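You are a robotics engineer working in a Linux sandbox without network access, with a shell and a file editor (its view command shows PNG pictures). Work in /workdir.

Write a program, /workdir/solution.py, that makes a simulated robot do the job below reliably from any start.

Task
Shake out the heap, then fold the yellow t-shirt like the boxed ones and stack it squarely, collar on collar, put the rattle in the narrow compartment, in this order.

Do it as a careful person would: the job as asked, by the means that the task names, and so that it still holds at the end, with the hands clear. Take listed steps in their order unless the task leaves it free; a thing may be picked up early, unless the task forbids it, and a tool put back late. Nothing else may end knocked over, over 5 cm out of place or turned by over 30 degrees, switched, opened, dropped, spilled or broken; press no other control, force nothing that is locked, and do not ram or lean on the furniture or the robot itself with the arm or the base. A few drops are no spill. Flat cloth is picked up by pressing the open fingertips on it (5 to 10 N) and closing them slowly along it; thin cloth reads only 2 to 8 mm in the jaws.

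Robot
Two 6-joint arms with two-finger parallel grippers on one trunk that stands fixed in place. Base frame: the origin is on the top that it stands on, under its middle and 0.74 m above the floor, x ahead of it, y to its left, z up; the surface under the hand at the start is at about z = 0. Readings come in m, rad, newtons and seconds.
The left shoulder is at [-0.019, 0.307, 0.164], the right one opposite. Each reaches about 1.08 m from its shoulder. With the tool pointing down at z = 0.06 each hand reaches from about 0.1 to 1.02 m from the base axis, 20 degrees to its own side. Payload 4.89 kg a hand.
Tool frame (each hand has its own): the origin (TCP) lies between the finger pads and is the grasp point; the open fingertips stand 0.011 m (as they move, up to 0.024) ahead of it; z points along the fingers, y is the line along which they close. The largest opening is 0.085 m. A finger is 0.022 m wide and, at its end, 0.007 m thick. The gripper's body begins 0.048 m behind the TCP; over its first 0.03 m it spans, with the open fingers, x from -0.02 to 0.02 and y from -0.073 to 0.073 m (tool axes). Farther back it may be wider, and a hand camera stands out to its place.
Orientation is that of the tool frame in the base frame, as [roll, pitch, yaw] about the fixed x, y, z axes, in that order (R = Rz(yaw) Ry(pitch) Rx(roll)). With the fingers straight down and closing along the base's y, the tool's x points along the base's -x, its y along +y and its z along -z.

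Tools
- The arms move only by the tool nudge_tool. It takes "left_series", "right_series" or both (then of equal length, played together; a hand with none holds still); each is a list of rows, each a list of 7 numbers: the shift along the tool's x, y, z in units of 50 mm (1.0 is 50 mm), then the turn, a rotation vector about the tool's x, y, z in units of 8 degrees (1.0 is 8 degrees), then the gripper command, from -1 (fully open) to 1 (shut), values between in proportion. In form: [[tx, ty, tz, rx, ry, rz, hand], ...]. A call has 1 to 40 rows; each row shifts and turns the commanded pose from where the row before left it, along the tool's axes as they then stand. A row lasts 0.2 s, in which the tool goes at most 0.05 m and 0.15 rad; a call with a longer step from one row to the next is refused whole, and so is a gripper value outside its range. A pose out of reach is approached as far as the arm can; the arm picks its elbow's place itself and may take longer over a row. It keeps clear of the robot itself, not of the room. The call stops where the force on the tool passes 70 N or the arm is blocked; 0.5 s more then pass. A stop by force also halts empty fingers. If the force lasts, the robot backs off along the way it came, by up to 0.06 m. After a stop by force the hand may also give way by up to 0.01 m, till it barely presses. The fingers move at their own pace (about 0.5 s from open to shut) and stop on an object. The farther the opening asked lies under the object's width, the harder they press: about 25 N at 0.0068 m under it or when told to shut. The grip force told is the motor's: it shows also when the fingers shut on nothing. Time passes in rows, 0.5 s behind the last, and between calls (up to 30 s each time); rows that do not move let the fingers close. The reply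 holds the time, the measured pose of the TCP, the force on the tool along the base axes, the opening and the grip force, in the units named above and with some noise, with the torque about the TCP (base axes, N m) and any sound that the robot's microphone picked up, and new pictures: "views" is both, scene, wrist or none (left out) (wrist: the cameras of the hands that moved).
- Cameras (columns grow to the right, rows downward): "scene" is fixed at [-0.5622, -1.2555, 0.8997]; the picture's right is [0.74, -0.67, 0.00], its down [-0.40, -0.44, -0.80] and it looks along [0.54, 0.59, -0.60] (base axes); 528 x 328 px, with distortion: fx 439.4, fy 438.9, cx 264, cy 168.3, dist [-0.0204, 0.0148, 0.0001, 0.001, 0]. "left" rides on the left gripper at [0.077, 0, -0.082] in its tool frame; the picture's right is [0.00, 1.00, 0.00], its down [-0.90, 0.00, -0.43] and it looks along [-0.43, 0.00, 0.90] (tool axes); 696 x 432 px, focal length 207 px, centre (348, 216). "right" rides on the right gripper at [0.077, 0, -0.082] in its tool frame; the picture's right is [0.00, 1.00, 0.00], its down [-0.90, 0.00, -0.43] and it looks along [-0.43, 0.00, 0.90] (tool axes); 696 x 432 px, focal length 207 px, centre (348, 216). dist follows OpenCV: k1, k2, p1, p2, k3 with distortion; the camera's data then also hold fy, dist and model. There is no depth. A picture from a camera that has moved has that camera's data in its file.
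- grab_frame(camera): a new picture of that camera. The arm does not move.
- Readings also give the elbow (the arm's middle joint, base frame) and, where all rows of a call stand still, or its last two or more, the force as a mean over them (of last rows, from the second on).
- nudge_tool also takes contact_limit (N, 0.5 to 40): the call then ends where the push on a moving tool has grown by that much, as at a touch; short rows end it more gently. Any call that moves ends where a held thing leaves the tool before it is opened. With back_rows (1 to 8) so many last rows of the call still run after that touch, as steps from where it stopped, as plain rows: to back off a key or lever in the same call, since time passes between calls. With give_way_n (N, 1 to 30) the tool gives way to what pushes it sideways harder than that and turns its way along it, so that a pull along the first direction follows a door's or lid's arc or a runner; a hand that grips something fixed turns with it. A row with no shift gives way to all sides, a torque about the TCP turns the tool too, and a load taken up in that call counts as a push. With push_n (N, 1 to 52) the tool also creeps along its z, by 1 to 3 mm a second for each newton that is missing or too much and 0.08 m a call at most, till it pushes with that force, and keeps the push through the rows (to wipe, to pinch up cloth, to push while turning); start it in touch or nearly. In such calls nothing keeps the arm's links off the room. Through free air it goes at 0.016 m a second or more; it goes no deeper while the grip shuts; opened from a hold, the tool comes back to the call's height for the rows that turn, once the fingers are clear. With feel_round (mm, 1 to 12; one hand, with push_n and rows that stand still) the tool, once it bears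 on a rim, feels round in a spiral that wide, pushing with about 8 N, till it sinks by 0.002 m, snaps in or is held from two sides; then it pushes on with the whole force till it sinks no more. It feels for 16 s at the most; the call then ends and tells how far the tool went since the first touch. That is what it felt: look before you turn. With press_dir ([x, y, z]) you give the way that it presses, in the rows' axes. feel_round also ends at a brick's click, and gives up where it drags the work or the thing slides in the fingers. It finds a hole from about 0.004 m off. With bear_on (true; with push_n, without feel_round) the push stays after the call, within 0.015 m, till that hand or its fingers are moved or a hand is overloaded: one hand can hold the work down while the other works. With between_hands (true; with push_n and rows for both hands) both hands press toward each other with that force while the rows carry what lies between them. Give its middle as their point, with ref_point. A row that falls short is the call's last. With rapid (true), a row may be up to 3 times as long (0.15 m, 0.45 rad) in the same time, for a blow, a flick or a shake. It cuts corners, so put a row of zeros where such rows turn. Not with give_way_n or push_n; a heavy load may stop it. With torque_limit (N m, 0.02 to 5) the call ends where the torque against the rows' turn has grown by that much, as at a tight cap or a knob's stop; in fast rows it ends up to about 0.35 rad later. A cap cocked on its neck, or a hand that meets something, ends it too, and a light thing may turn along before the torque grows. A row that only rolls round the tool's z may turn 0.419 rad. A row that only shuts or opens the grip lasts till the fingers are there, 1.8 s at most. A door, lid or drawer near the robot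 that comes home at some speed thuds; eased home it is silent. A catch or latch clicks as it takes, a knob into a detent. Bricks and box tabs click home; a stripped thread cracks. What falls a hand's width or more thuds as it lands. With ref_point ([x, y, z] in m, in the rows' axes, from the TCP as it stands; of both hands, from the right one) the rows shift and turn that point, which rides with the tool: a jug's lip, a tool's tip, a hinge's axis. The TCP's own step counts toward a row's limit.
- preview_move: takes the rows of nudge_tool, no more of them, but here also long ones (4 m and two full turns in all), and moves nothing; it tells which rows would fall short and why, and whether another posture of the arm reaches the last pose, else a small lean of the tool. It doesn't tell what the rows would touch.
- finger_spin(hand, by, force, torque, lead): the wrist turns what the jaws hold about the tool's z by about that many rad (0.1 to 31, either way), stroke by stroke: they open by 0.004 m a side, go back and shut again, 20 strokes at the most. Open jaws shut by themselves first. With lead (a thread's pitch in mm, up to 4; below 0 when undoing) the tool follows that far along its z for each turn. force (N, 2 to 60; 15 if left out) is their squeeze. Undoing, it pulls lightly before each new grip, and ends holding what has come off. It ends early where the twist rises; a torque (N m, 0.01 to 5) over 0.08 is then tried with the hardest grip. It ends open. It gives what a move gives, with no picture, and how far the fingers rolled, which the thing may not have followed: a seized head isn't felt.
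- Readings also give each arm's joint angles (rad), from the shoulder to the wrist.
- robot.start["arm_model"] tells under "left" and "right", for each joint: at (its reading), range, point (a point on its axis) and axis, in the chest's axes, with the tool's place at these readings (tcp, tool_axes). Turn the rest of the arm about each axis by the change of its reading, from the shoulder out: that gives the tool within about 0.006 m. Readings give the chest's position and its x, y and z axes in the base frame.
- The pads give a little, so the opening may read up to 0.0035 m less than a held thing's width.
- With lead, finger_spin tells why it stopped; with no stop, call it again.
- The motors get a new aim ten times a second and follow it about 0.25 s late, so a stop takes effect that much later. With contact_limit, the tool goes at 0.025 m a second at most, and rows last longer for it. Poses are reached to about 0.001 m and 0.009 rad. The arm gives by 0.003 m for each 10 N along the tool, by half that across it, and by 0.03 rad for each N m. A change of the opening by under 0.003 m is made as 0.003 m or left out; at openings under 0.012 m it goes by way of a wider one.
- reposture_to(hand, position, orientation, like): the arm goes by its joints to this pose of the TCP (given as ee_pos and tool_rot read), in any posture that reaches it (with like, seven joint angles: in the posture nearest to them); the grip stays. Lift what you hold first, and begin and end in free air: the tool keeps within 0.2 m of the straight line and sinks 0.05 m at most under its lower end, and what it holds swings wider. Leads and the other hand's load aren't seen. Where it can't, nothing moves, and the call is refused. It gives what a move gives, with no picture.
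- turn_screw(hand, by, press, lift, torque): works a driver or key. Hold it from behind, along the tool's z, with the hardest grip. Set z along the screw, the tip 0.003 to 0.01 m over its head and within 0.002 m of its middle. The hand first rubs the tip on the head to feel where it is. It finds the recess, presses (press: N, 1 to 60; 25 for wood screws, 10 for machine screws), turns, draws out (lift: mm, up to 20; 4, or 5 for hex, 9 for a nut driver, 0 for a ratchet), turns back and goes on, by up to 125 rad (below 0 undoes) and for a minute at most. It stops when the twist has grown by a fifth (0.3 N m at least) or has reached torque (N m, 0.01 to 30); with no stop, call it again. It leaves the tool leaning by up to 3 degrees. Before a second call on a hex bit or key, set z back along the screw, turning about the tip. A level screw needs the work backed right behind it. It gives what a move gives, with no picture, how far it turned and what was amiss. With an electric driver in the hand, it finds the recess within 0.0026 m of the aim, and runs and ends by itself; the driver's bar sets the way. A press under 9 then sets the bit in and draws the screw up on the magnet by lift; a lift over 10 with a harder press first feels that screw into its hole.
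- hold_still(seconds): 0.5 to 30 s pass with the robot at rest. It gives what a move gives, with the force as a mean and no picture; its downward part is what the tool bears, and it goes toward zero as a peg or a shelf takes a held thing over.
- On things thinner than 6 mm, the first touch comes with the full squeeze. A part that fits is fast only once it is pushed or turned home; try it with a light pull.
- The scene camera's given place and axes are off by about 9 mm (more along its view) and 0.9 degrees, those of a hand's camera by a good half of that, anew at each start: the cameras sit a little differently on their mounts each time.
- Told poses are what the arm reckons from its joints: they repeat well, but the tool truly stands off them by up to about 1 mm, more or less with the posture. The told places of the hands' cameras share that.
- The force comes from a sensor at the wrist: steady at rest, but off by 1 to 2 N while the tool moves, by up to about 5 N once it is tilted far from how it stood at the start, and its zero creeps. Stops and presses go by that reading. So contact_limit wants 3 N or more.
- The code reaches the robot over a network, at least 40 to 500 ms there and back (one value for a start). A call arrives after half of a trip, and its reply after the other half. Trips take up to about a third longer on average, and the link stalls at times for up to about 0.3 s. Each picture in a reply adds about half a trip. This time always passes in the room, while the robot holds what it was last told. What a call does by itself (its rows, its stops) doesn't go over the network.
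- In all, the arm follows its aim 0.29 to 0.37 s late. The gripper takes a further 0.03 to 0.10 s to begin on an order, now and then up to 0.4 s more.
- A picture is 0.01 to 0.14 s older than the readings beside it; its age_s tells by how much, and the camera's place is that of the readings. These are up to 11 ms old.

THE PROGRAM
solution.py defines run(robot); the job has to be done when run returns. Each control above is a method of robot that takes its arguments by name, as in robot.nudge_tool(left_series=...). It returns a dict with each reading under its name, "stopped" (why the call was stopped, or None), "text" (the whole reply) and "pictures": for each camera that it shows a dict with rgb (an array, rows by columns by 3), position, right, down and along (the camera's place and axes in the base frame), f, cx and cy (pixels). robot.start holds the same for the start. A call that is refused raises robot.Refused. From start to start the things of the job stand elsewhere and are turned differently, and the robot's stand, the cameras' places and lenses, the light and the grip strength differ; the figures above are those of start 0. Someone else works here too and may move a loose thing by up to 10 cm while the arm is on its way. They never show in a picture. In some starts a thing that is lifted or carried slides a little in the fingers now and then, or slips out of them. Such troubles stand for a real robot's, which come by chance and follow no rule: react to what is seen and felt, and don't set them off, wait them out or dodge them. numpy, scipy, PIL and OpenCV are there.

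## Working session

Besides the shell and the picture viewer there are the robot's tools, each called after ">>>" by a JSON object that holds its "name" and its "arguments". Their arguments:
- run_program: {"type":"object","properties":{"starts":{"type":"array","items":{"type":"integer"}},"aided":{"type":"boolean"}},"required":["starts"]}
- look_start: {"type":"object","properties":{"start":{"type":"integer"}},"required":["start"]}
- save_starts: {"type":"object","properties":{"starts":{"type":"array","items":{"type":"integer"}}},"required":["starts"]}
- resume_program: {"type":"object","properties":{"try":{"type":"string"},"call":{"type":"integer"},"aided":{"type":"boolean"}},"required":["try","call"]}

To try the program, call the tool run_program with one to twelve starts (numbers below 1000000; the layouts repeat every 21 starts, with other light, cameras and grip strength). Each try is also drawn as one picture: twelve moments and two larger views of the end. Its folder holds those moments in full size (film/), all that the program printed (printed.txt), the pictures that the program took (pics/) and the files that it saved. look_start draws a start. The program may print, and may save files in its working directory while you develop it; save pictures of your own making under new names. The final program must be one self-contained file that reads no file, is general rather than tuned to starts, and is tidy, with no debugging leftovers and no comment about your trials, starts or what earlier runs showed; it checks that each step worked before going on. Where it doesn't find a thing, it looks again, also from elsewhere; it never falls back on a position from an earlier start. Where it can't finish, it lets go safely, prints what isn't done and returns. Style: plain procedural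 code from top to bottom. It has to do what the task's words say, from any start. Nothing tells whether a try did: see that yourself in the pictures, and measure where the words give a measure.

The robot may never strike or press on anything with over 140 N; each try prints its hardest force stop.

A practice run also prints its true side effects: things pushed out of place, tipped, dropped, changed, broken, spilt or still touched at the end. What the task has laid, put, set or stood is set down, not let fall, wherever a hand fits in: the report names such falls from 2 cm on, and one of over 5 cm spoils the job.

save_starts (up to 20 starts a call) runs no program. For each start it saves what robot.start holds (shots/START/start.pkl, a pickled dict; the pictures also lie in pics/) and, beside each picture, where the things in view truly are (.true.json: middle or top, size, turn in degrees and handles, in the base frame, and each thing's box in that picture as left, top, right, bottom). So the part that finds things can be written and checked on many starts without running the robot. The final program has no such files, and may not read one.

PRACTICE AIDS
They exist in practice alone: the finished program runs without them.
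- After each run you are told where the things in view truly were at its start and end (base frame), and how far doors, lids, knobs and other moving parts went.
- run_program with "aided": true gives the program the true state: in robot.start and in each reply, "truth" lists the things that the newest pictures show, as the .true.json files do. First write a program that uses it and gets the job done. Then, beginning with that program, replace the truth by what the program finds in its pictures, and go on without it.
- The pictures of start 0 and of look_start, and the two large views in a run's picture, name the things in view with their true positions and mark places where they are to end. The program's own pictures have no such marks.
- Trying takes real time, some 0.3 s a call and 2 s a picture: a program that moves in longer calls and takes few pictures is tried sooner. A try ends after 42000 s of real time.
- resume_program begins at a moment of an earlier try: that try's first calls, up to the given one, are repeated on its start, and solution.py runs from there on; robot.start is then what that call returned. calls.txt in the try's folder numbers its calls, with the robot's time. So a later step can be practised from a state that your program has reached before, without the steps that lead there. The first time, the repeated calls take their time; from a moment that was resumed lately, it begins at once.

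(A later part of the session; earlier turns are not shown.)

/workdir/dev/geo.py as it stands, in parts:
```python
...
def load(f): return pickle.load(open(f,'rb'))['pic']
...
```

View /workdir/v/a.png

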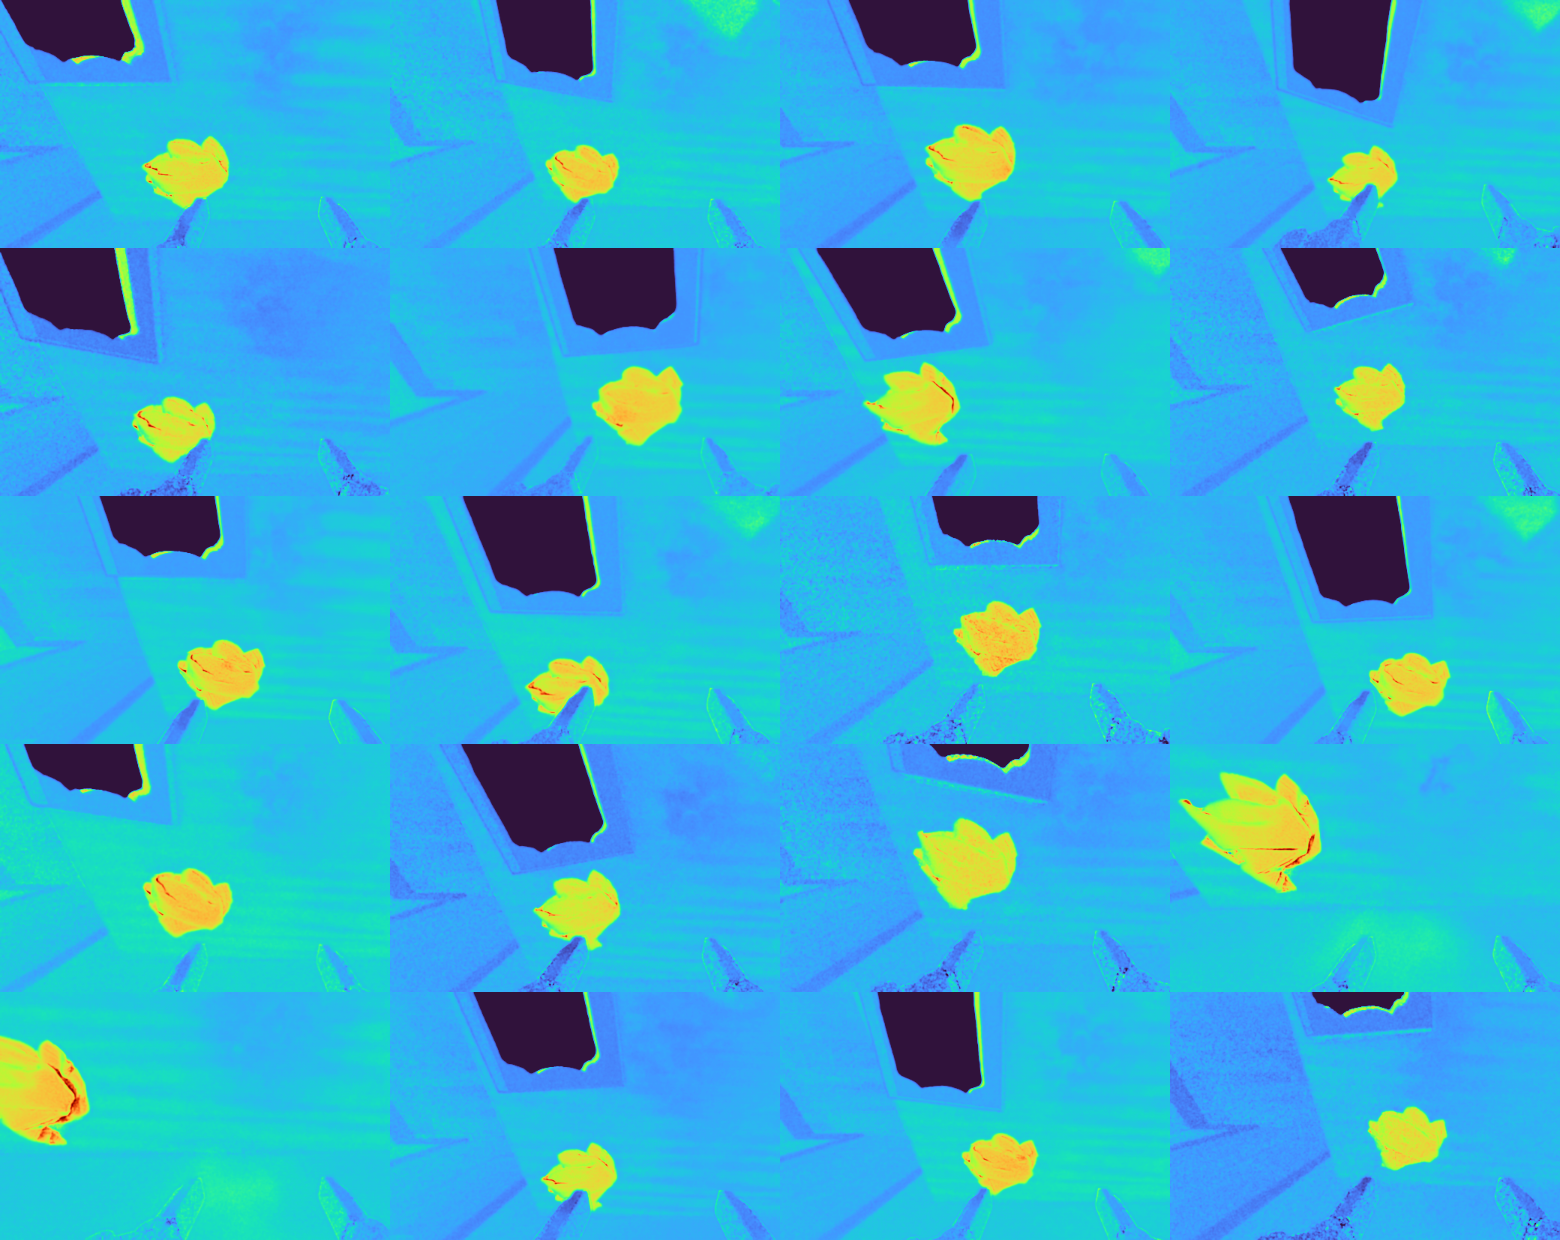

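```bash
cd /workdir; cat > dev/base.py <<'EOF'
import time, pickle
import numpy as np, cv2
from scipy.spatial.transform import Rotation as Rot

HANDS = ("left", "right")
SIDE = {"left": 1, "right": -1}
S = {}
JOINTS = [0, 1, 3, 4, 5, 6]
WALL_X, WALL_Y, SHELF_X, SHELF_Z = 0.735, 0.58, 0.51, 0.675
np.set_printoptions(precision=3, suppress=True, linewidth=200)


def turn(axis, angle):
    x, y, z = axis
    k = np.array([[0, -z, y], [z, 0, -x], [-y, x, 0]])
    return np.eye(3) + np.sin(angle) * k + (1 - np.cos(angle)) * k @ k


def down(yaw=0.0, tilt=0.0, roll=0.0):
    """Tool axes: fingers down, camera on the -x side; turned by yaw, fingers leaned to +x by tilt (degrees)."""
    y, t, r = np.radians([yaw, tilt, roll])
    return turn((0, 0, 1), y) @ turn((0, 1, 0), -t) @ turn((1, 0, 0), r) @ np.diag([-1.0, 1.0, -1.0])


def G(w):
    return float(np.clip(1 - 2 * w / 0.085, -1, 1))


def unit(v):
    v = np.asarray(v, float)
    return v / (np.linalg.norm(v) + 1e-12)


def heading(v):
    return float(np.degrees(np.arctan2(v[1], v[0])))


def wrap(a, period=360.0):
    return (a + period / 2) % period - period / 2


def along(a):
    return np.array([np.cos(np.radians(a)), np.sin(np.radians(a))])


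def fk(h, q):
    m = S["model"][h]
    R, t, P, A = np.eye(3), np.array(S["chest"]), [], []
    for j in JOINTS:
        p, a = R @ m["point"][j] + t, unit(R @ m["axis"][j])
        P.append(p), A.append(a)
        Q = turn(a, q[j] - m["at"][j])
        R, t = Q @ R, Q @ (t - p) + p
    return np.array(P), np.array(A), R @ m["tcp"] + t, R @ np.array(m["tool_axes"]).T


def ik(h, q, p, R):
    q = np.array(q, float)
    for _ in range(25):
        P, A, t, T = fk(h, q)
        e = np.r_[p - t, cv2.Rodrigues(R @ T.T)[0].ravel()]
        if np.abs(e).max() < 1e-3:
            break
        Jm = np.vstack([np.cross(A, t - P).T, A.T])
        d = Jm.T @ np.linalg.solve(Jm @ Jm.T + 1e-5 * np.eye(6), e)
        q[JOINTS] += d * min(1, 0.4 / np.abs(d).max())
    lim = np.array(S["model"][h]["range"])[JOINTS]
    ok = np.abs(e).max() < 1e-3 and np.all(q[JOINTS] > lim[:, 0] + 0.03) and np.all(q[JOINTS] < lim[:, 1] - 0.03)
    return q, ok


def balls(h, q):
    """The arm's links as balls (x, y, z, radius)."""
    P, A, t, T = fk(h, q)
    across = unit(P[4] - P[3])
    elbow_in = P[2] + across * ((P[3] - P[2]) @ across)
    wrist_axis = unit(P[5] - P[4])
    out = [(*P[1], 0.085), (*P[2], 0.08), (*elbow_in, 0.065)]
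    out += [(*(P[1] + (P[2] - P[1]) * s), 0.06) for s in (0.25, 0.5, 0.75)]
    out += [(*(elbow_in + (P[3] - elbow_in) * s), 0.048) for s in (0.2, 0.4, 0.6, 0.8)]
    out += [(*(P[3] - across * 0.015), 0.055), (*((P[3] + P[4]) / 2), 0.045), (*(P[4] - wrist_axis * 0.015), 0.055)]
    out += [(*(t - T[:, 2] * d), r) for d, r in ((0.255, 0.055), (0.19, 0.045), (0.13, 0.045))]
    out += [(*(t + T @ v), r) for v, r in (((0.085, 0, -0.10), 0.028), ((0, 0.04, -0.07), 0.03), ((0, -0.04, -0.07), 0.03))]
    return np.array(out)


def room_gap(b):
    c, r = b[:, :3], b[:, 3]
    shelf = np.linalg.norm(np.maximum(np.c_[SHELF_X - c[:, 0], SHELF_Z - c[:, 2], -0.85 - c[:, 1]], 0), axis=1)
    return float((np.min([WALL_X - c[:, 0], WALL_Y - c[:, 1], shelf, c[:, 2] + 0.01], axis=0) - r).min())


def arm_gap(a, b):
    return float((np.linalg.norm(a[:, None, :3] - b[None, :, :3], axis=2) - a[:, None, 3] - b[None, :, 3]).min())


def clearance(poses, every=1):
    """Least room that a planned motion leaves to the walls, the shelf and the other arm; negative if it can't be done."""
    q = {h: S[h + "_q"] for h in HANDS}
    b = {h: balls(h, q[h]) for h in HANDS}
    n, least, why = len(next(iter(poses.values()))), 1.0, ""
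    for i in sorted(set(range(every - 1, n, every)) | {n - 1}):
        for h in poses:
            q[h], ok = ik(h, q[h], *poses[h][i][:2])
            if not ok:
                S["why"] = "reach %s row %d %s" % (h, i, q[h])
                return -1.0
            b[h] = balls(h, q[h])
            g = room_gap(b[h])
            if g < least: least, why = g, "room %s row %d" % (h, i)
        g = arm_gap(b["left"], b["right"]) - 0.01
        if g < least: least, why = g, "arms row %d" % i
    S["why"], S["q_end"] = why, q
    return least


def note(r):
    S["last"] = r
    for h in HANDS:
        if h + "_ee_pos" in r:
            S[h + "_p"] = np.array(r[h + "_ee_pos"], float)
            S[h + "_R"] = Rot.from_euler("xyz", r[h + "_tool_rot"]).as_matrix()
            S[h + "_q"] = np.array(r[h + "_joint angles"], float)
    if r.get("truth"):
        S["truth"] = r["truth"]
    return r


def begin(robot):
    S["robot"] = robot
    S["model"] = robot.start.get("arm_model") or pickle.load(open("/workdir/shots/0/start.pkl", "rb"))["arm_model"]
    S["chest"] = robot.start.get("chest position", [0, 0, 0.164])
    note(robot.start)
    S["n"] = 0
    for h in HANDS:
        w = robot.start[h + "_width"]
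        S[h + "_g"] = 1.0 if robot.start[h + "_finger_force"] > 8 else G(w)


def rows_for(h, poses):
    p, R = S[h + "_p"], S[h + "_R"]
    rows = []
    for q, Q, g in poses:
        rows.append([*(R.T @ (q - p) / 0.05), *(cv2.Rodrigues(R.T @ Q)[0].ravel() / np.radians(8)), g])
        p, R = q, Q
    return [[float(v) for v in r] for r in rows]


def plan(paths, step=0.048, spin=0.14):
    """Rows of (place, axes, grip) through waypoints (place, axes, grip, step); what is None or left out stays."""
    n = max(len(v) for v in paths.values())
    paths = {h: list(v) + [()] * (n - len(v)) for h, v in paths.items()}
    cur = {h: (S[h + "_p"], S[h + "_R"], S[h + "_g"]) for h in paths}
    out = {h: [] for h in paths}
    for i in range(n):
        nxt, k = {}, 1
        for h in paths:
            w = tuple(paths[h][i]) + (None,) * 4
            p, R, g = cur[h]
            nxt[h] = (p if w[0] is None else np.array(w[0], float), R if w[1] is None else w[1], g if w[2] is None else w[2])
            k = max(k, int(np.ceil(np.linalg.norm(nxt[h][0] - p) / (w[3] or step) - 1e-6)),
                    int(np.ceil(np.linalg.norm(cv2.Rodrigues(R.T @ nxt[h][1])[0]) / spin - 1e-6)))
        for h in paths:
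            (p, R, g), (q, Q, g2) = cur[h], nxt[h]
            v = cv2.Rodrigues(R.T @ Q)[0]
            for t in np.arange(1, k + 1) / k:
                out[h].append((p + (q - p) * t, R @ cv2.Rodrigues(v * t)[0], g + (g2 - g) * t))
        cur = nxt
    return out


def move(paths, step=0.048, spin=0.14, views="none", check=True, **kw):
    poses = plan(paths, step, spin)
    n = len(next(iter(poses.values())))
    if check:
        c = clearance(poses, 3)
        if c < 0.01:
            print("CLEARANCE %.3f %s" % (c, S["why"]))
    for a in range(0, n, 40):
        args = {h + "_series": rows_for(h, poses[h][a:a + 40]) for h in poses}
        t0, s0 = time.time(), S["last"]["t"]
        r = note(S["robot"].nudge_tool(views=views if a + 40 >= n else "none", **args, **kw))
        for h in poses:
            S[h + "_g"] = poses[h][a:a + 40][-1][2]
        print("move", len(next(iter(args.values()))), "rows t=%.1f dt=%.1f real %.0f" % (r["t"], r["t"] - s0, time.time() - t0), r["stopped"] or "",
              *["%s %s e=%.3f w=%.4f F=%s" % (h[0], S[h + "_p"], np.linalg.norm(S[h + "_p"] - poses[h][a:a + 40][-1][0]), r[h + "_width"], r[h + "_force"]) for h in poses], flush=True)
        if r["stopped"]:
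            print("   ", r["text"].split("\n")[-1])
            break
    for cam, p in (r.get("pictures") or {}).items():
        keep(p, cam)
    return r


def keep(p, name):
    S["n"] += 1
    pickle.dump({"pic": p, "truth": S["last"].get("truth"), "state": {k: v for k, v in S.items() if k not in ("robot", "last", "model")}}, open("p%03d_%s.pkl" % (S["n"], name), "wb"))


def shot(cam, name=None):
    r = note(S["robot"].grab_frame(camera=cam))
    keep(r["pictures"][cam], name or cam)
    return r["pictures"][cam]


def tee():
    for t in S.get("truth") or []:
        if t["name"].startswith("yellow"): return t


def tr():
    t = tee()
    if t: print("   TRUTH", {k: v for k, v in t.items() if k not in ("name", "box", "corners")})


# ---------------------------------------------------------------- pictures
def project(pic, pts):
    d = np.asarray(pts, float) - pic["position"]
    z = d @ pic["along"]
    z = np.where(z > 1e-3, z, np.nan)
    return np.stack([pic["cx"] + pic["f"] * (d @ pic["right"]) / z, pic["cy"] + pic.get("fy", pic["f"]) * (d @ pic["down"]) / z], -1)


def on_plane(pic, uv, z):
    uv = np.asarray(uv, float)
    d = pic["along"] + (uv[..., :1] - pic["cx"]) / pic["f"] * pic["right"] + (uv[..., 1:] - pic["cy"]) / pic.get("fy", pic["f"]) * pic["down"]
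    return pic["position"] + d * ((z - pic["position"][2]) / d[..., 2:])


def yellowness(rgb):
    a = np.log(cv2.GaussianBlur(rgb.astype(np.float32), (0, 0), 0.7) + 6)
    return 2 * a[..., 1] - a[..., 2] - a[..., 0]


X0, Y0, X1, Y1, PX = 0.05, -0.60, 0.76, 0.50, 0.001


def ortho(pic, img, z=0.005, box=None, px=PX, fill=0):
    """The picture as seen from straight above: rows run along x, columns along y."""
    x0, y0, x1, y1 = box or (X0, Y0, X1, Y1)
    x, y = np.meshgrid(np.arange(x0, x1, px), np.arange(y0, y1, px), indexing="ij")
    uv = np.nan_to_num(project(pic, np.stack([x, y, np.full_like(x, z)], -1)), nan=-10).astype(np.float32)
    return cv2.remap(img, uv[..., 0], uv[..., 1], cv2.INTER_CUBIC, borderValue=fill)


def cloth_mask(pic):
    f = yellowness(pic["rgb"])
    lit = cv2.GaussianBlur(pic["rgb"][..., 0], (0, 0), 1) > 45
    wood = np.median(f[lit])
    core = cv2.morphologyEx(((f > wood + 0.35) & lit & (pic["rgb"][..., 0] > pic["rgb"][..., 1])).astype(np.uint8), cv2.MORPH_OPEN, np.ones((3, 3)))
    n, lab, st, _ = cv2.connectedComponentsWithStats(core)
    if n < 2:
        return np.zeros(f.shape, np.uint8)
    core = lab == 1 + np.argmax(st[1:, 4])
    m = ((f > wood + 0.55 * (np.median(f[core]) - wood)) & lit).astype(np.uint8)
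    n, lab = cv2.connectedComponents(m)
    m = (lab == np.bincount(lab[core & (lab > 0)]).argmax()).astype(np.uint8)
    c = max(cv2.findContours(m, cv2.RETR_EXTERNAL, cv2.CHAIN_APPROX_NONE)[0], key=len)
    return cv2.drawContours(m * 0, [c], -1, 1, -1)


def outline(pic, z=0.006):
    m = cloth_mask(pic)
    c = max(cv2.findContours(m, cv2.RETR_EXTERNAL, cv2.CHAIN_APPROX_NONE)[0], key=len)[:, 0]
    return on_plane(pic, c, z)[:, :2]
EOF
cat > dev/e4.py <<'EOF'

YC = -0.06
PARK = {"left": ((0.42, 0.28, 0.25), down(-20)), "right": ((0.42, -0.45, 0.25), down(20))}
def look(name):
    move({"left": [PARK["left"]], "right": [((0.50, YC, 0.36), down(0, -18), -1)]})
    p = shot("right", name); tr()
    return p

def pinch_rows(xy, R, w, z=0.021):
    rows = [((*xy, z + 0.025), R, G(w)), ((*xy, z), R, None, 0.014)]
    for i in range(1, 5):
        rows.append(((*xy, z + 0.0006 * i), R @ turn((0, 0, 1), 0.012 * (i % 2)), G(w * (1 - i / 4))))
    rows += [((*xy, z + 0.006), R, 1), ((*xy, z + 0.025), R, 1)]
    return rows

def pair(mid, ang, sep, z, rel, g=None, step=None):
    """Both hands on a line through mid; ang is the heading from the right hand to the left one."""
    return {h: ((*(np.array(mid) + SIDE[h] * along(ang) * sep / 2), z), down(ang - 90 + rel[h]), g, step) for h in HANDS}

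def join(*ws):
    return {h: [w[h] for w in ws] for h in HANDS}

def two_hand(a, b, dirs, hang, maxsep, w=0.045):
    """a, b: pinch points; dirs: heading of the ridge at each."""
    best = None
    for (pl, dl), (pr, dr) in (((a, dirs[0]), (b, dirs[1])), ((b, dirs[1]), (a, dirs[0]))):
        ang = heading(pl - pr)
        if not -25 < ang < 180 and not ang < -155: continue
        ang = ang % 360 if ang < -90 else ang
        rel = {"left": -90 + wrap(dl - ang, 180), "right": 90 + wrap(dr - ang, 180)}
        mid, sep = (pl + pr) / 2, np.linalg.norm(pl - pr)
        top = pair(mid, ang, sep, 0.14, rel, G(w))
        pre = {h: (top[h][0], down((ang - 90 + rel[h]) / 2)) for h in HANDS}
        s0 = min(sep, maxsep - 0.03)
        ws = [pre, top, pair(mid, ang, sep, 0.02, rel), pair((0.36, YC), (ang + 90) / 2, s0, 0.25, rel), pair((0.27, YC), 90, s0, hang + 0.04, rel)]
        c = clearance(plan(join(*ws)), 2)
        print("option", pl, pr, "ang %.0f" % ang, rel, "clear %.3f" % c, S["why"])
        c = min(c, 0.03) - abs(ang - 90) * 1e-5
        if best is None or c > best[0]: best = (c, pl, pr, ang, rel, ws, s0)
    c, pl, pr, ang, rel, ws, s0 = best
    if c < 0: raise RuntimeError("no plan")
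    move({"right": [((*pr, 0.3), down(0))]})
    move(join(*ws[:2]), views="wrist")
    move({h: pinch_rows(p, ws[1][h][1], w)[:2] for h, p in (("left", pl), ("right", pr))}, check=False)
    r = move({h: pinch_rows(p, ws[1][h][1], w)[2:] + [ws[3][h], ws[4][h]] for h, p in (("left", pl), ("right", pr))}, check=False)
    r = move(join(pair((0.27, YC), 90, maxsep, hang + 0.04, rel)), step=0.005, contact_limit=3.5, check=False)
    sep = np.linalg.norm(S["left_p"] - S["right_p"]) - 0.012
    print("sep", sep)
    hi, lo = pair((0.27, YC), 90, sep, hang + 0.14, rel), pair((0.27, YC), 90, sep, hang + 0.02, rel)
    move(join(hi, hi, lo, lo, hi, hi, lo, lo), step=0.149, rapid=True, views="both")
    tr()
    x1 = 0.64
    ws = [pair((0.25, YC), 90, sep, hang, rel), pair((x1 - 0.05, YC), 90, sep, 0.05, rel), pair((x1, YC), 90, sep, 0.03, rel, None, 0.025),
          pair((x1, YC), 90, sep, 0.033, rel, G(0.02)), pair((x1, YC), 90, sep, 0.036, rel, G(0.04)), pair((x1, YC), 90, sep, 0.045, rel, G(0.045)), pair((x1 - 0.02, YC), 90, sep + 0.04, 0.2, rel)]
    move(join(*ws))

def tip_point(c, p, inset=0.02, r=0.05):
    p = c[np.argmin(np.linalg.norm(c - p, axis=1))]
    near = c[np.abs(np.linalg.norm(c - p, axis=1) - r) < 0.004]
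    d = unit(near.mean(0) - p)
    return p + d * inset, heading(d)

def run(robot):
    print("T0", time.time())
    begin(robot)
    t = tee(); c = np.array(t["centre"][:2]); n = np.array(t["neck"][:2]) - c
    a = np.arctan2(n[1], n[0]) - np.arctan2(-0.008, 0.101)
    v = [0.573, 0.552, 0.553, 0.579, 0.559, 0.52, 0.483, 0.504, 0.572, 0.548, 0.56, 0.545].index(round(c[0], 3))
    xy = c + turn((0, 0, 1), a)[:2, :2] @ (np.array((0.497, -0.597)) - [0.573, -0.659]); R = down(-38 + np.degrees(a))
    move({"left": [PARK["left"]], "right": [((*(c + [0.02, 0]), 0.2), down(0, -20), -1)]}, views="wrist")
    move({"right": [((*xy, 0.13), R, G(0.045))]}, views="wrist")
    P = np.array([0.36, -0.36, 0.6]); d = np.array([0, 0, 0.12])
    move({"right": pinch_rows(xy, R, 0.045) + [((0.42, xy[1] + 0.08, 0.3), R), (P, down(0))]})
    move({"right": [(P - d,), (P - d,), (P,), (P,)] * 2}, step=0.149, rapid=True)
    move({"right": [((0.40, -0.36, 0.44),), ((0.42, 0.10, 0.05),), ((0.42, 0.16, 0.032),), ((0.42, 0.16, 0.035), None, G(0.02)), ((0.42, 0.16, 0.038), None, G(0.04)), ((0.42, 0.16, 0.045), None, G(0.045)), ((0.42, 0.1, 0.2),)], "left": [((0.42, 0.38, 0.25),)]})
    p = look("one")
    c = outline(p)
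    D = np.linalg.norm(c[:, None] - c[None], axis=2); i, j = np.unravel_index(D.argmax(), D.shape)
    (a, da), (b, db) = tip_point(c, c[i]), tip_point(c, c[j])
    two_hand(a, b, (da, db), 0.33, 0.56)
    p = look("two")
    for k, which in enumerate([("S", "H"), ("H", "H"), ("S", "S")][v % 3]):
        oc = np.array(tee()["own_corners"])[:, :2]; c = outline(p); cen = np.array(tee()["centre"][:2])
        pts = oc[2:] if which == "S" else oc[:2]
        g = []
        for q in pts:
            if np.linalg.norm(c - q, axis=1).min() < 0.02: g.append(tip_point(c, q))
            else: g.append((q, heading(cen - q)))
        print(which, g)
        if np.linalg.norm(g[0][0] - g[1][0]) < 0.13: print("too near"); break
        two_hand(g[0][0], g[1][0], (g[0][1], g[1][1]), 0.36 if which == "S" else 0.40, 0.54 if which == "S" else 0.36)
        p = look("k%d" % k)
    print("T1", time.time())
EOF
cat dev/base.py dev/e4.py > solution.py
cat > dev/fake.py <<'EOF'
import sys, pickle, numpy as np, os
from scipy.spatial.transform import Rotation as Rot
class Fake:
    """Kinematics-only stand-in, for finding syntax and clearance faults."""
    class Refused(Exception): pass
    def __init__(s, ns, start, pics, truth):
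        s.ns=ns; s.start=pickle.load(open(f'/workdir/shots/{start}/start.pkl','rb')); s.start['truth']=truth[0]; s.r=dict(s.start); s.pics=pics; s.truth=truth
    def nudge_tool(s, views='none', rapid=False, **kw):
        r=dict(s.r); r['pictures']={}
        for h in ('left','right'):
            rows=kw.get(h+'_series')
            if not rows: continue
            assert len(rows)<=40
            p=np.array(r[h+'_ee_pos']); R=Rot.from_euler('xyz',r[h+'_tool_rot']).as_matrix(); q=r[h+'_joint angles']
            for w in rows:
                w=np.array(w); k=3 if rapid else 1
                assert np.linalg.norm(w[:3])<=k+1e-6 and np.linalg.norm(w[3:6])*np.radians(8)<=0.15*k+1e-6 and abs(w[6])<=1,w
                p=p+R@w[:3]*0.05; R=R@Rot.from_rotvec(w[3:6]*np.radians(8)).as_matrix(); q,ok=s.ns['ik'](h,q,p,R)
            r[h+'_ee_pos']=list(p); r[h+'_tool_rot']=list(Rot.from_matrix(R).as_euler('xyz')); r[h+'_joint angles']=list(q); r[h+'_width']=max(0.004,(1-w[6])/2*0.085); n=len(rows)
        r['t']+=0.2*n+0.8; s.r=r; return r
    def grab_frame(s,camera):
        r=dict(s.r); d=s.pics.pop(0) if len(s.pics)>1 else s.pics[0]; r['pictures']={camera:d['pic']}; r['truth']=d['truth']; s.r=r; return r
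if __name__=='__main__':
    import json
    ns={}; exec(open('/workdir/solution.py').read(),ns)
    os.makedirs('/tmp/f',exist_ok=True); os.chdir('/tmp/f')
    st=int(sys.argv[1])
    ns['run'](Fake(ns,st,[pickle.load(open('/workdir/'+f,'rb')) for f in sys.argv[2:]],[json.load(open(f'/workdir/shots/{st}/pics/000_scene.true.json'))['things']]))
EOF
python3 dev/fake.py 0 runs/005_start0/p005_right.pkl | cut -c1-170
```

```text
T0 1798640845.7363944
CLEARANCE -0.000 room right row 6
move 7 rows t=2.2 dt=2.2 real 0  l [0.42 0.28 0.25] e=0.000 w=0.0850 F=[0.0, 0.0, 0.0] r [ 0.593 -0.659  0.2  ] e=0.000 w=0.0850 F=[0.0, 0.0, 0.0]
move 6 rows t=4.2 dt=2.0 real 0  r [ 0.497 -0.597  0.13 ] e=0.000 w=0.0450 F=[0.0, 0.0, 0.0]
move 24 rows t=9.8 dt=5.6 real 0  r [ 0.36 -0.36  0.6 ] e=0.000 w=0.0040 F=[0.0, 0.0, 0.0]
move 8 rows t=12.2 dt=2.4 real 0  r [ 0.36 -0.36  0.6 ] e=0.000 w=0.0040 F=[0.0, 0.0, 0.0]
move 26 rows t=18.2 dt=6.0 real 0  r [0.42 0.1  0.2 ] e=0.000 w=0.0450 F=[0.0, 0.0, 0.0] l [0.42 0.38 0.25] e=0.000 w=0.0850 F=[0.0, 0.0, 0.0]
CLEARANCE -0.003 room right row 4
move 5 rows t=20.0 dt=1.8 real 0  l [0.42 0.28 0.25] e=0.000 w=0.0850 F=[0.0, 0.0, 0.0] r [ 0.5  -0.06  0.36] e=0.000 w=0.0850 F=[0.0, 0.0, 0.0]
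   TRUTH {'centre': [0.436, -0.112, 0.016], 'top_z': 0.043, 'own_corners': [[0.413, -0.097, 0.003], [0.439, -0.311, 0.002], [0.396, -0.253, 0.003], [0.418, 0.05, 0.013]],
option [0.434 0.089] [ 0.463 -0.3  ] ang 94 {'left': -56.37562150545273, 'right': 57.497807341198076} clear 0.002 room left row 23
move 6 rows t=22.0 dt=2.0 real 0  r [ 0.463 -0.3    0.3  ] e=0.000 w=0.0850 F=[0.0, 0.0, 0.0]
move 9 rows t=24.6 dt=2.6 real 0  l [0.434 0.089 0.14 ] e=0.000 w=0.0450 F=[0.0, 0.0, 0.0] r [ 0.463 -0.3    0.14 ] e=0.000 w=0.0450 F=[0.0, 0.0, 0.0]
move 4 rows t=26.2 dt=1.6 real 0  l [0.434 0.089 0.021] e=0.000 w=0.0450 F=[0.0, 0.0, 0.0] r [ 0.463 -0.3    0.021] e=0.000 w=0.0450 F=[0.0, 0.0, 0.0]
move 15 rows t=30.0 dt=3.8 real 0  l [0.27  0.135 0.37 ] e=0.000 w=0.0040 F=[0.0, 0.0, 0.0] r [ 0.27  -0.255  0.37 ] e=0.000 w=0.0040 F=[0.0, 0.0, 0.0]
move 17 rows t=34.2 dt=4.2 real 0  l [0.27 0.22 0.37] e=0.000 w=0.0040 F=[0.0, 0.0, 0.0] r [ 0.27 -0.34  0.37] e=0.000 w=0.0040 F=[0.0, 0.0, 0.0]
sep 0.548
move 8 rows t=36.6 dt=2.4 real 0  l [0.27  0.214 0.35 ] e=0.000 w=0.0040 F=[0.0, 0.0, 0.0] r [ 0.27  -0.334  0.35 ] e=0.000 w=0.0040 F=[0.0, 0.0, 0.0]
   TRUTH {'centre': [0.436, -0.112, 0.016], 'top_z': 0.043, 'own_corners': [[0.413, -0.097, 0.003], [0.439, -0.311, 0.002], [0.396, -0.253, 0.003], [0.418, 0.05, 0.013]],
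move 21 rows t=41.6 dt=5.0 real 0  l [0.62  0.234 0.2  ] e=0.000 w=0.0450 F=[0.0, 0.0, 0.0] r [ 0.62  -0.354  0.2  ] e=0.000 w=0.0450 F=[0.0, 0.0, 0.0]
CLEARANCE -0.003 room right row 7
move 8 rows t=44.0 dt=2.4 real 0  l [0.42 0.28 0.25] e=0.000 w=0.0450 F=[0.0, 0.0, 0.0] r [ 0.5  -0.06  0.36] e=0.000 w=0.0850 F=[0.0, 0.0, 0.0]
   TRUTH {'centre': [0.436, -0.112, 0.016], 'top_z': 0.043, 'own_corners': [[0.413, -0.097, 0.003], [0.439, -0.311, 0.002], [0.396, -0.253, 0.003], [0.418, 0.05, 0.013]],
S [(array([ 0.411, -0.242]), 39.49855085329214), (array([0.439, 0.056]), 17.557039551019006)]
option [0.439 0.056] [ 0.411 -0.242] ang 85 {'left': -157.13893137931325, 'right': 44.8025799229599} clear 0.014 room left row 31
move 5 rows t=45.8 dt=1.8 real 0  r [ 0.411 -0.242  0.3  ] e=0.000 w=0.0850 F=[0.0, 0.0, 0.0]
move 19 rows t=50.4 dt=4.6 real 0  l [0.439 0.056 0.14 ] e=0.000 w=0.0450 F=[0.0, 0.0, 0.0] r [ 0.411 -0.242  0.14 ] e=0.000 w=0.0450 F=[0.0, 0.0, 0.0]
move 4 rows t=52.0 dt=1.6 real 0  l [0.439 0.056 0.021] e=0.000 w=0.0450 F=[0.0, 0.0, 0.0] r [ 0.411 -0.242  0.021] e=0.000 w=0.0450 F=[0.0, 0.0, 0.0]
move 15 rows t=55.8 dt=3.8 real 0  l [0.27 0.09 0.4 ] e=0.000 w=0.0040 F=[0.0, 0.0, 0.0] r [ 0.27 -0.21  0.4 ] e=0.000 w=0.0040 F=[0.0, 0.0, 0.0]
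move 25 rows t=61.6 dt=5.8 real 0  l [0.27 0.21 0.4 ] e=0.000 w=0.0040 F=[0.0, 0.0, 0.0] r [ 0.27 -0.33  0.4 ] e=0.000 w=0.0040 F=[0.0, 0.0, 0.0]
sep 0.528
move 8 rows t=64.0 dt=2.4 real 0  l [0.27  0.204 0.38 ] e=0.000 w=0.0040 F=[0.0, 0.0, 0.0] r [ 0.27  -0.324  0.38 ] e=0.000 w=0.0040 F=[0.0, 0.0, 0.0]
   TRUTH {'centre': [0.436, -0.112, 0.016], 'top_z': 0.043, 'own_corners': [[0.413, -0.097, 0.003], [0.439, -0.311, 0.002], [0.396, -0.253, 0.003], [0.418, 0.05, 0.013]],
CLEARANCE -0.011 room left row 14
move 21 rows t=69.0 dt=5.0 real 0  l [0.62  0.224 0.2  ] e=0.000 w=0.0450 F=[0.0, 0.0, 0.0] r [ 0.62  -0.344  0.2  ] e=0.000 w=0.0450 F=[0.0, 0.0, 0.0]
CLEARANCE -0.003 room right row 17
move 18 rows t=73.4 dt=4.4 real 0  l [0.42 0.28 0.25] e=0.000 w=0.0450 F=[0.0, 0.0, 0.0] r [ 0.5  -0.06  0.36] e=0.000 w=0.0850 F=[0.0, 0.0, 0.0]
   TRUTH {'centre': [0.436, -0.112, 0.016], 'top_z': 0.043, 'own_corners': [[0.413, -0.097, 0.003], [0.439, -0.311, 0.002], [0.396, -0.253, 0.003], [0.418, 0.05, 0.013]],
H [(array([ 0.413, -0.097]), -33.111341960372), (array([ 0.461, -0.298]), 35.04047269604734)]
option [ 0.413 -0.097] [ 0.461 -0.298] ang 104 {'left': -46.62405050912304, 'right': 21.527764147296296} clear 0.038 room left row 25
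move 6 rows t=75.4 dt=2.0 real 0  r [ 0.461 -0.298  0.3  ] e=0.000 w=0.0850 F=[0.0, 0.0, 0.0]
move 12 rows t=78.6 dt=3.2 real 0  l [ 0.413 -0.097  0.14 ] e=0.000 w=0.0450 F=[0.0, 0.0, 0.0] r [ 0.461 -0.298  0.14 ] e=0.000 w=0.0450 F=[0.0, 0.0, 0.0]
move 4 rows t=80.2 dt=1.6 real 0  l [ 0.413 -0.097  0.021] e=0.000 w=0.0450 F=[0.0, 0.0, 0.0] r [ 0.461 -0.298  0.021] e=0.000 w=0.0450 F=[0.0, 0.0, 0.0]
move 17 rows t=84.4 dt=4.2 real 0  l [0.27  0.043 0.44 ] e=0.000 w=0.0040 F=[0.0, 0.0, 0.0] r [ 0.27  -0.163  0.44 ] e=0.000 w=0.0040 F=[0.0, 0.0, 0.0]
move 16 rows t=88.4 dt=4.0 real 0  l [0.27 0.12 0.44] e=0.000 w=0.0040 F=[0.0, 0.0, 0.0] r [ 0.27 -0.24  0.44] e=0.000 w=0.0040 F=[0.0, 0.0, 0.0]
sep 0.348
CLEARANCE 0.010 room left row 2
move 8 rows t=90.8 dt=2.4 real 0  l [0.27  0.114 0.42 ] e=0.000 w=0.0040 F=[0.0, 0.0, 0.0] r [ 0.27  -0.234  0.42 ] e=0.000 w=0.0040 F=[0.0, 0.0, 0.0]
   TRUTH {'centre': [0.436, -0.112, 0.016], 'top_z': 0.043, 'own_corners': [[0.413, -0.097, 0.003], [0.439, -0.311, 0.002], [0.396, -0.253, 0.003], [0.418, 0.05, 0.013]],
move 22 rows t=96.0 dt=5.2 real 0  l [0.62  0.134 0.2  ] e=0.000 w=0.0450 F=[0.0, 0.0, 0.0] r [ 0.62  -0.254  0.2  ] e=0.000 w=0.0450 F=[0.0, 0.0, 0.0]
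CLEARANCE -0.003 room right row 5
move 6 rows t=98.0 dt=2.0 real 0  l [0.42 0.28 0.25] e=0.000 w=0.0450 F=[0.0, 0.0, 0.0] r [ 0.5  -0.06  0.36] e=0.000 w=0.0850 F=[0.0, 0.0, 0.0]
   TRUTH {'centre': [0.436, -0.112, 0.016], 'top_z': 0.043, 'own_corners': [[0.413, -0.097, 0.003], [0.439, -0.311, 0.002], [0.396, -0.253, 0.003], [0.418, 0.05, 0.013]],
T1 1798640846.286002
```

```bash
cd /workdir; cat > dev/ws.py <<'EOF'
import sys; sys.path.insert(0,'/workdir/dev')
from base import *
class R_: start=pickle.load(open('/workdir/shots/0/start.pkl','rb'))
begin(R_)
def gap(h,p,R):
    q=S[h+'_q']; p0,R0=S[h+'_p'],S[h+'_R']; v=cv2.Rodrigues(R0.T@R)[0]
    for t in (0.25,.5,.75,1): q,ok=ik(h,q,p0+(np.array(p)-p0)*t,R0@cv2.Rodrigues(v*t)[0])
    return room_gap(balls(h,q)) if ok else -0.99
if __name__=='__main__':
  for h,ys in (('left',np.arange(-0.3,0.41,0.05)),('right',np.arange(-0.5,0.21,0.05))):
    for z,R,nm in ((0.02,down(0),'down'),(0.2,down(0),'down'),(0.4,down(0),'down'),(0.55,down(0),'down'),(0.33,down(0,-20),'look')):
        print(h,z,nm); print('  y   ',' '.join('%4d'%round(y*100) for y in ys))
        for x in (0.2,0.25,0.3,0.35,0.4,0.45,0.5,0.55,0.6,0.64,0.67):
            print('x%.2f '%x,' '.join('%4d'%round(100*gap(h,(x,y,z),R)) for y in ys))
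EOF
python3 dev/ws.py
```

```text
left 0.02 down
  y     -30  -25  -20  -15  -10   -5    0    5   10   15   20   25   30   35   40
x0.20     7    7    7    7    7    7    7    7    7    6    4  -99  -99  -99  -99
x0.25     7    7    7    7    7    7    7    7    7    7    6    6  -99  -99  -99
x0.30     7    7    7    7    7    7    7    7    7    7    7    7    7    7    5
x0.35     7    7    7    7    7    7    7    7    7    7    7    7    7    6    3
x0.40     7    7    7    7    7    7    7    7    7    7    7    7    7    5    3
x0.45     7    7    7    7    7    7    7    7    7    7    7    7    7    5    2
x0.50     7    7    7    7    7    7    7    7    7    7    7    7    7    5    1
x0.55     7    7    7    7    7    7    7    7    7    7    7    7    7    5    1
x0.60     5    6    7    7    7    7    7    7    7    7    7    7    7    5    1
x0.64   -99    2    3    4    4    4    4    4    4    4    4    4    4    4    1
x0.67   -99    0    1    1    1    1    1    1    1    1    1    1    1    1    0
left 0.2 down
  y     -30  -25  -20  -15  -10   -5    0    5   10   15   20   25   30   35   40
x0.20     9    9    9    9    9    9    5    1   -2   -4   -3    2    9    9    9
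x0.25     9    9    9    9    9    9    7    3    1    0    0    4    9    8    8
x0.30     9    9    9    9    9    9    9    6    4    3    3    6    9    7    5
x0.35     9    9    9    9    9    9    9    8    6    5    5    7    9    6    3
x0.40     9    9    9    9    9    9    9    9    8    7    7    8    9    5    3
x0.45     9    9    9    9    9    9    9    9    9    8    8    8    9    5    2
x0.50     9    9    9    9    9    9    9    9    9    9    9    9    9    5    1
x0.55     9    9    9    9    9    9    9    9    9    9    9    9    9    5    1
x0.60   -99    6    7    8    8    8    8    8    8    8    8    8    8    5    1
x0.64   -99  -99    3    4    4    4    4    4    4    4    4    4    4    4    1
x0.67   -99  -99    1    1    1    1    1    1    1    1    1    1    1    1    0
left 0.4 down
  y     -30  -25  -20  -15  -10   -5    0    5   10   15   20   25   30   35   40
x0.20     9    9    9    9    9    7    3    0   -3   -4   -2    2    9    9    9
x0.25     9    9    9    9    9    8    5    2    0   -1    1    4    9    8    8
x0.30     8    9    9    9    9    9    7    4    3    2    3    6    9    7    5
x0.35   -99    5    6    6    7    8    9    6    5    4    5    7    9    6    3
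x0.40   -99    1    2    2    3    4    6    6    6    6    6    6    6    5    3
x0.45   -99  -99   -1   -1    0    1    1    1    1    1    1    1    1    1    1
x0.50   -99  -99   -3   -3   -3   -3   -3   -3   -3   -3   -3   -3   -3   -3   -3
x0.55   -99  -99  -99   -3   -3   -3   -3   -3   -3   -3   -3   -3   -3   -3   -3
x0.60   -99  -99  -99  -99   -3   -3   -3   -3   -3   -3   -3   -3   -3   -3   -3
x0.64   -99  -99  -99  -99  -99   -3   -3   -3   -3   -3   -3   -3   -3   -3   -3
x0.67   -99  -99  -99  -99  -99   -3   -3   -3   -3   -3   -3   -3   -3   -3   -3
left 0.55 down
  y     -30  -25  -20  -15  -10   -5    0    5   10   15   20   25   30   35   40
x0.20   -99  -99    9    9    9    9    7    4    1    0    0    4    9    9    9
x0.25   -99  -99  -99    9    9    9    9    6    3    2    3    5    9    8    8
x0.30   -99  -99  -99    9    9    9    9    8    5    4    5    7    9    7    5
x0.35   -99  -99  -99  -99    7    8    9    9    7    6    6    7    9    6    3
x0.40   -99  -99  -99  -99    3    4    5    6    6    5    6    6    6    5    3
x0.45   -99  -99  -99  -99  -99    0    1    1    1    1    1    1    1    1    0
x0.50   -99  -99  -99  -99  -99  -99   -4   -4   -4   -4   -4   -4   -4   -4   -5
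x0.55   -99  -99  -99  -99  -99  -99  -99   -6   -6   -6   -6   -6   -6   -6   -6
x0.60   -99  -99  -99  -99  -99  -99  -99  -99   -6   -6   -6   -6   -6   -6   -6
x0.64   -99  -99  -99  -99  -99  -99  -99  -99  -99  -99   -6   -6   -6   -6   -6
x0.67   -99  -99  -99  -99  -99  -99  -99  -99  -99  -99  -99   -6   -6   -6   -6
left 0.33 look
  y     -30  -25  -20  -15  -10   -5    0    5   10   15   20   25   30   35   40
x0.20     9    9    9    9    9    9    6    3    2    1    2    5    9    7    5
x0.25     9    9    9    9    9    9    8    6    4    3    4    6    9    6    4
x0.30     6    6    7    7    8    8    9    8    6    5    6    7    9    5    3
x0.35     4    4    5    5    5    6    6    7    7    7    7    7    7    5    2
x0.40   -99    4    4    4    4    4    4    4    5    5    5    5    5    5    1
x0.45   -99  -99    4    4    3    3    3    3    3    3    4    5    5    5    1
x0.50   -99  -99  -99    2    2    2    2    2    2    2    2    2    2    2    1
x0.55   -99  -99  -99  -99    2    2    2    2    2    2    2    1    1    2    0
x0.60   -99  -99  -99  -99  -99   -1   -1   -1   -1   -1   -1   -1   -1   -1   -1
x0.64   -99  -99  -99  -99  -99  -99   -5   -5   -5   -5   -5   -5   -5   -5   -5
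x0.67   -99  -99  -99  -99  -99  -99  -99   -8   -8   -8   -8   -8   -8   -8   -8
right 0.02 down
  y     -50  -45  -40  -35  -30  -25  -20  -15  -10   -5    0    5   10   15   20
x0.20   -99  -99  -99  -99  -99  -99    7    7    7    7    7    7    7    7    7
x0.25   -99  -99  -99  -99  -99    7    7    7    7    7    7    7    7    7    7
x0.30     7    7    7    7    7    7    7    7    7    7    7    7    7    7    7
x0.35     7    7    7    7    7    7    7    7    7    7    7    7    7    7    7
x0.40     7    7    7    7    7    7    7    7    7    7    7    7    7    7    7
x0.45     7    7    7    7    7    7    7    7    7    7    7    7    7    7    7
x0.50     7    7    7    7    7    7    7    7    7    7    7    7    7    7    7
x0.55     7    7    7    7    7    7    7    7    7    7    7    7    7    7    7
x0.60     7    7    7    7    7    7    7    7    7    7    7    7    7    7    7
x0.64     4    4    4    4    4    4    4    4    4    4    4    4    4    4    3
x0.67     1    1    1    1    1    1    1    1    1    1    1    1    1    1    1
right 0.2 down
  y     -50  -45  -40  -35  -30  -25  -20  -15  -10   -5    0    5   10   15   20
x0.20     9    9    9    9    9    9    9    9    9    9    9    9    9    9    9
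x0.25     9    9    9    9    9    9    9    9    9    9    9    9    9    9    9
x0.30     9    9    9    9    9    9    9    9    9    9    9    9    9    9    9
x0.35     9    9    9    9    9    9    9    9    9    9    9    9    9    9    9
x0.40     9    9    9    9    9    9    9    9    9    9    9    9    9    9    9
x0.45     9    9    9    9    9    9    9    9    9    9    9    9    9    9    9
x0.50     9    9    9    9    9    9    9    9    9    9    9    9    9    9    9
x0.55     9    9    9    9    9    9    9    9    9    9    9    9    9    9    9
x0.60     8    8    8    8    8    8    8    8    8    8    8    8    8    8    7
x0.64     4    4    4    4    4    4    4    4    4    4    4    4    4    4    3
x0.67     1    1    1    1    1    1    1    1    1    1    1    1    1    1    1
right 0.4 down
  y     -50  -45  -40  -35  -30  -25  -20  -15  -10   -5    0    5   10   15   20
x0.20     9    9    9    9    9    9    9    9    9    9    9    9    9    9    9
x0.25     9    9    9    9    9    9    9    9    9    9    9    9    9    9    9
x0.30     9    9    9    9    9    9    9    9    9    9    9    9    9    9    9
x0.35     9    9    9    9    9    9    9    9    9    9    9    8    7    6    6
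x0.40     6    6    6    6    6    6    6    6    6    6    6    4    3    2    2
x0.45     1    1    1    1    1    1    1    1    1    1    1    1    0   -1   -1
x0.50    -3   -3   -3   -3   -3   -3   -3   -3   -3   -3   -3   -3   -3   -3   -3
x0.55    -3   -3   -3   -3   -3   -3   -3   -3   -3   -3   -3   -3   -3   -3  -99
x0.60    -3   -3   -3   -3   -3   -3   -3   -3   -3   -3   -3   -3   -3  -99  -99
x0.64    -3   -3   -3   -3   -3   -3   -3   -3   -3   -3   -3   -3  -99  -99  -99
x0.67    -3   -3   -3   -3   -3   -3   -3   -3   -3   -3   -3   -3  -99  -99  -99
right 0.55 down
  y     -50  -45  -40  -35  -30  -25  -20  -15  -10   -5    0    5   10   15   20
x0.20     9    9    9    9    9    9    9    9    9    9    9    9    9    9    9
x0.25     9    9    9    9    9    9    9    9    9    9    9    9    9    9  -99
x0.30     9    9    9    9    9    9    9    9    9    9    9    9    9    9  -99
x0.35     9    9    9    9    9    9    9    9    9    9    9    8    7  -99  -99
x0.40     5    5    5    5    5    5    5    5    6    6    5    4    3  -99  -99
x0.45     1    0    0    0    0    1    1    1    1    1    1    0  -99  -99  -99
x0.50    -4   -4   -4   -4   -4   -4   -4   -4   -4   -4   -4  -99  -99  -99  -99
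x0.55    -6   -6   -6   -6   -6   -6   -6   -6   -6   -6  -99  -99  -99  -99  -99
x0.60    -6   -6   -6   -6   -6   -6   -6   -6   -6  -99  -99  -99  -99  -99  -99
x0.64    -6   -6   -6   -6   -6   -6   -6  -99  -99  -99  -99  -99  -99  -99  -99
x0.67    -6   -6   -6   -6   -6   -6  -99  -99  -99  -99  -99  -99  -99  -99  -99
right 0.33 look
  y     -50  -45  -40  -35  -30  -25  -20  -15  -10   -5    0    5   10   15   20
x0.20     9    9    9    9    9    9    9    9    9    9    9    9    9    9    9
x0.25     9    9    9    9    9    9    9    9    9    9    9    9    9    9    9
x0.30     9    9    9    9    9    9    9    9    9    9    9    8    8    7    7
x0.35     7    7    7    7    7    7    7    7    7    7    6    6    5    5    5
x0.40     5    5    5    5    5    5    5    5    5    4    4    4    4    4    4
x0.45     5    5    5    5    5    5    4    3    3    3    3    3    3    4    4
x0.50     2    2    2    2    2    2    2    2    2    2    2    2    2    2  -99
x0.55     2    2    2    1    1    1    2    2    2    2    2    2    2  -99  -99
x0.60    -1   -1   -1   -1   -1   -1   -1   -1   -1   -1   -1   -1  -99  -99  -99
x0.64    -5   -5   -5   -5   -5   -5   -5   -5   -5   -5   -5  -99  -99  -99  -99
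x0.67    -8   -8   -8   -8   -8   -8   -8   -8   -8   -8  -99  -99  -99  -99  -99
```

```bash
cd /workdir; python3 - <<'EOF'
s=open('dev/e4.py').read()
s=s.replace('((0.50, YC, 0.36), down(0, -18), -1)','((0.47, YC, 0.33), down(0, -15), -1)')
s=s.replace('def pair(mid, ang, sep, z, rel, g=None, step=None):','def pair(mid, ang, sep, z, rel, g=None, step=None, pitch=0):')
s=s.replace('down(ang - 90 + rel[h]), g, step)','turn((0, 1, 0), -np.radians(pitch)) @ down(ang - 90 + rel[h]), g, step)')
s=s.replace('(0.27, YC)','(0.32, YC)').replace('pair((0.36, YC)','pair((0.38, YC)')
s=s.replace('pair((0.25, YC), 90, sep, hang, rel)','pair((0.22, YC), 90, sep, hang + 0.01, rel, pitch=-25)')
s=s.replace('((*(c + [0.02, 0]), 0.2), down(0, -20), -1)','((min(c[0], 0.55), c[1], 0.2), down(0, -20), -1)')
s=s.replace('pair((x1 - 0.02, YC), 90, sep + 0.04, 0.2, rel)','pair((x1 - 0.04, YC), 90, sep, 0.16, rel)')
s=s.replace('YC = -0.06','YC = -0.05')
open('dev/e4.py','w').write(s)
EOF
cat dev/base.py dev/e4.py > solution.py; python3 dev/fake.py 0 runs/005_start0/p005_right.pkl | egrep "CLEAR|option"| cut -c1-170;  python3 dev/fake.py 6 runs/005_start4/p005_right.pkl | egrep "CLEAR|option"| cut -c1-170
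```

```text
option [0.434 0.089] [ 0.463 -0.3  ] ang 94 {'left': -56.37562150545273, 'right': 57.497807341198076} clear 0.027 room left row 22
option [0.439 0.056] [ 0.411 -0.242] ang 85 {'left': -157.13893137931325, 'right': 44.8025799229599} clear 0.035 room left row 30
CLEARANCE -0.011 room left row 17
option [ 0.413 -0.097] [ 0.461 -0.298] ang 104 {'left': -46.62405050912304, 'right': 21.527764147296296} clear 0.055 room left row 25
option [0.443 0.096] [ 0.463 -0.237] ang 93 {'left': -118.65391412044636, 'right': 97.76909844937062} clear 0.030 room left row 26
option [0.436 0.075] [ 0.423 -0.18 ] ang 87 {'left': -15.274924866619813, 'right': 79.01284674139501} clear 0.041 room left row 22
```

```bash
cd /workdir; sed -i 's/rel = {"left": -90 + wrap(dl - ang, 180), "right": 90 + wrap(dr - ang, 180)}/rel = {"left": -30 + wrap(dl - ang - 60, 180), "right": 30 + wrap(dr - ang + 60, 180)}/' dev/e4.py; cat dev/base.py dev/e4.py > solution.py; python3 dev/fake.py 0 runs/005_start0/p005_right.pkl | egrep "CLEAR|option"| cut -c1-170
```

```text
option [0.434 0.089] [ 0.463 -0.3  ] ang 94 {'left': -56.37562150545273, 'right': 57.49780734119807} clear 0.027 room left row 22
option [0.439 0.056] [ 0.411 -0.242] ang 85 {'left': 22.86106862068675, 'right': 44.80257992295989} clear 0.035 room left row 20
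option [ 0.413 -0.097] [ 0.461 -0.298] ang 104 {'left': -46.62405050912304, 'right': 21.527764147296296} clear 0.055 room left row 25
```

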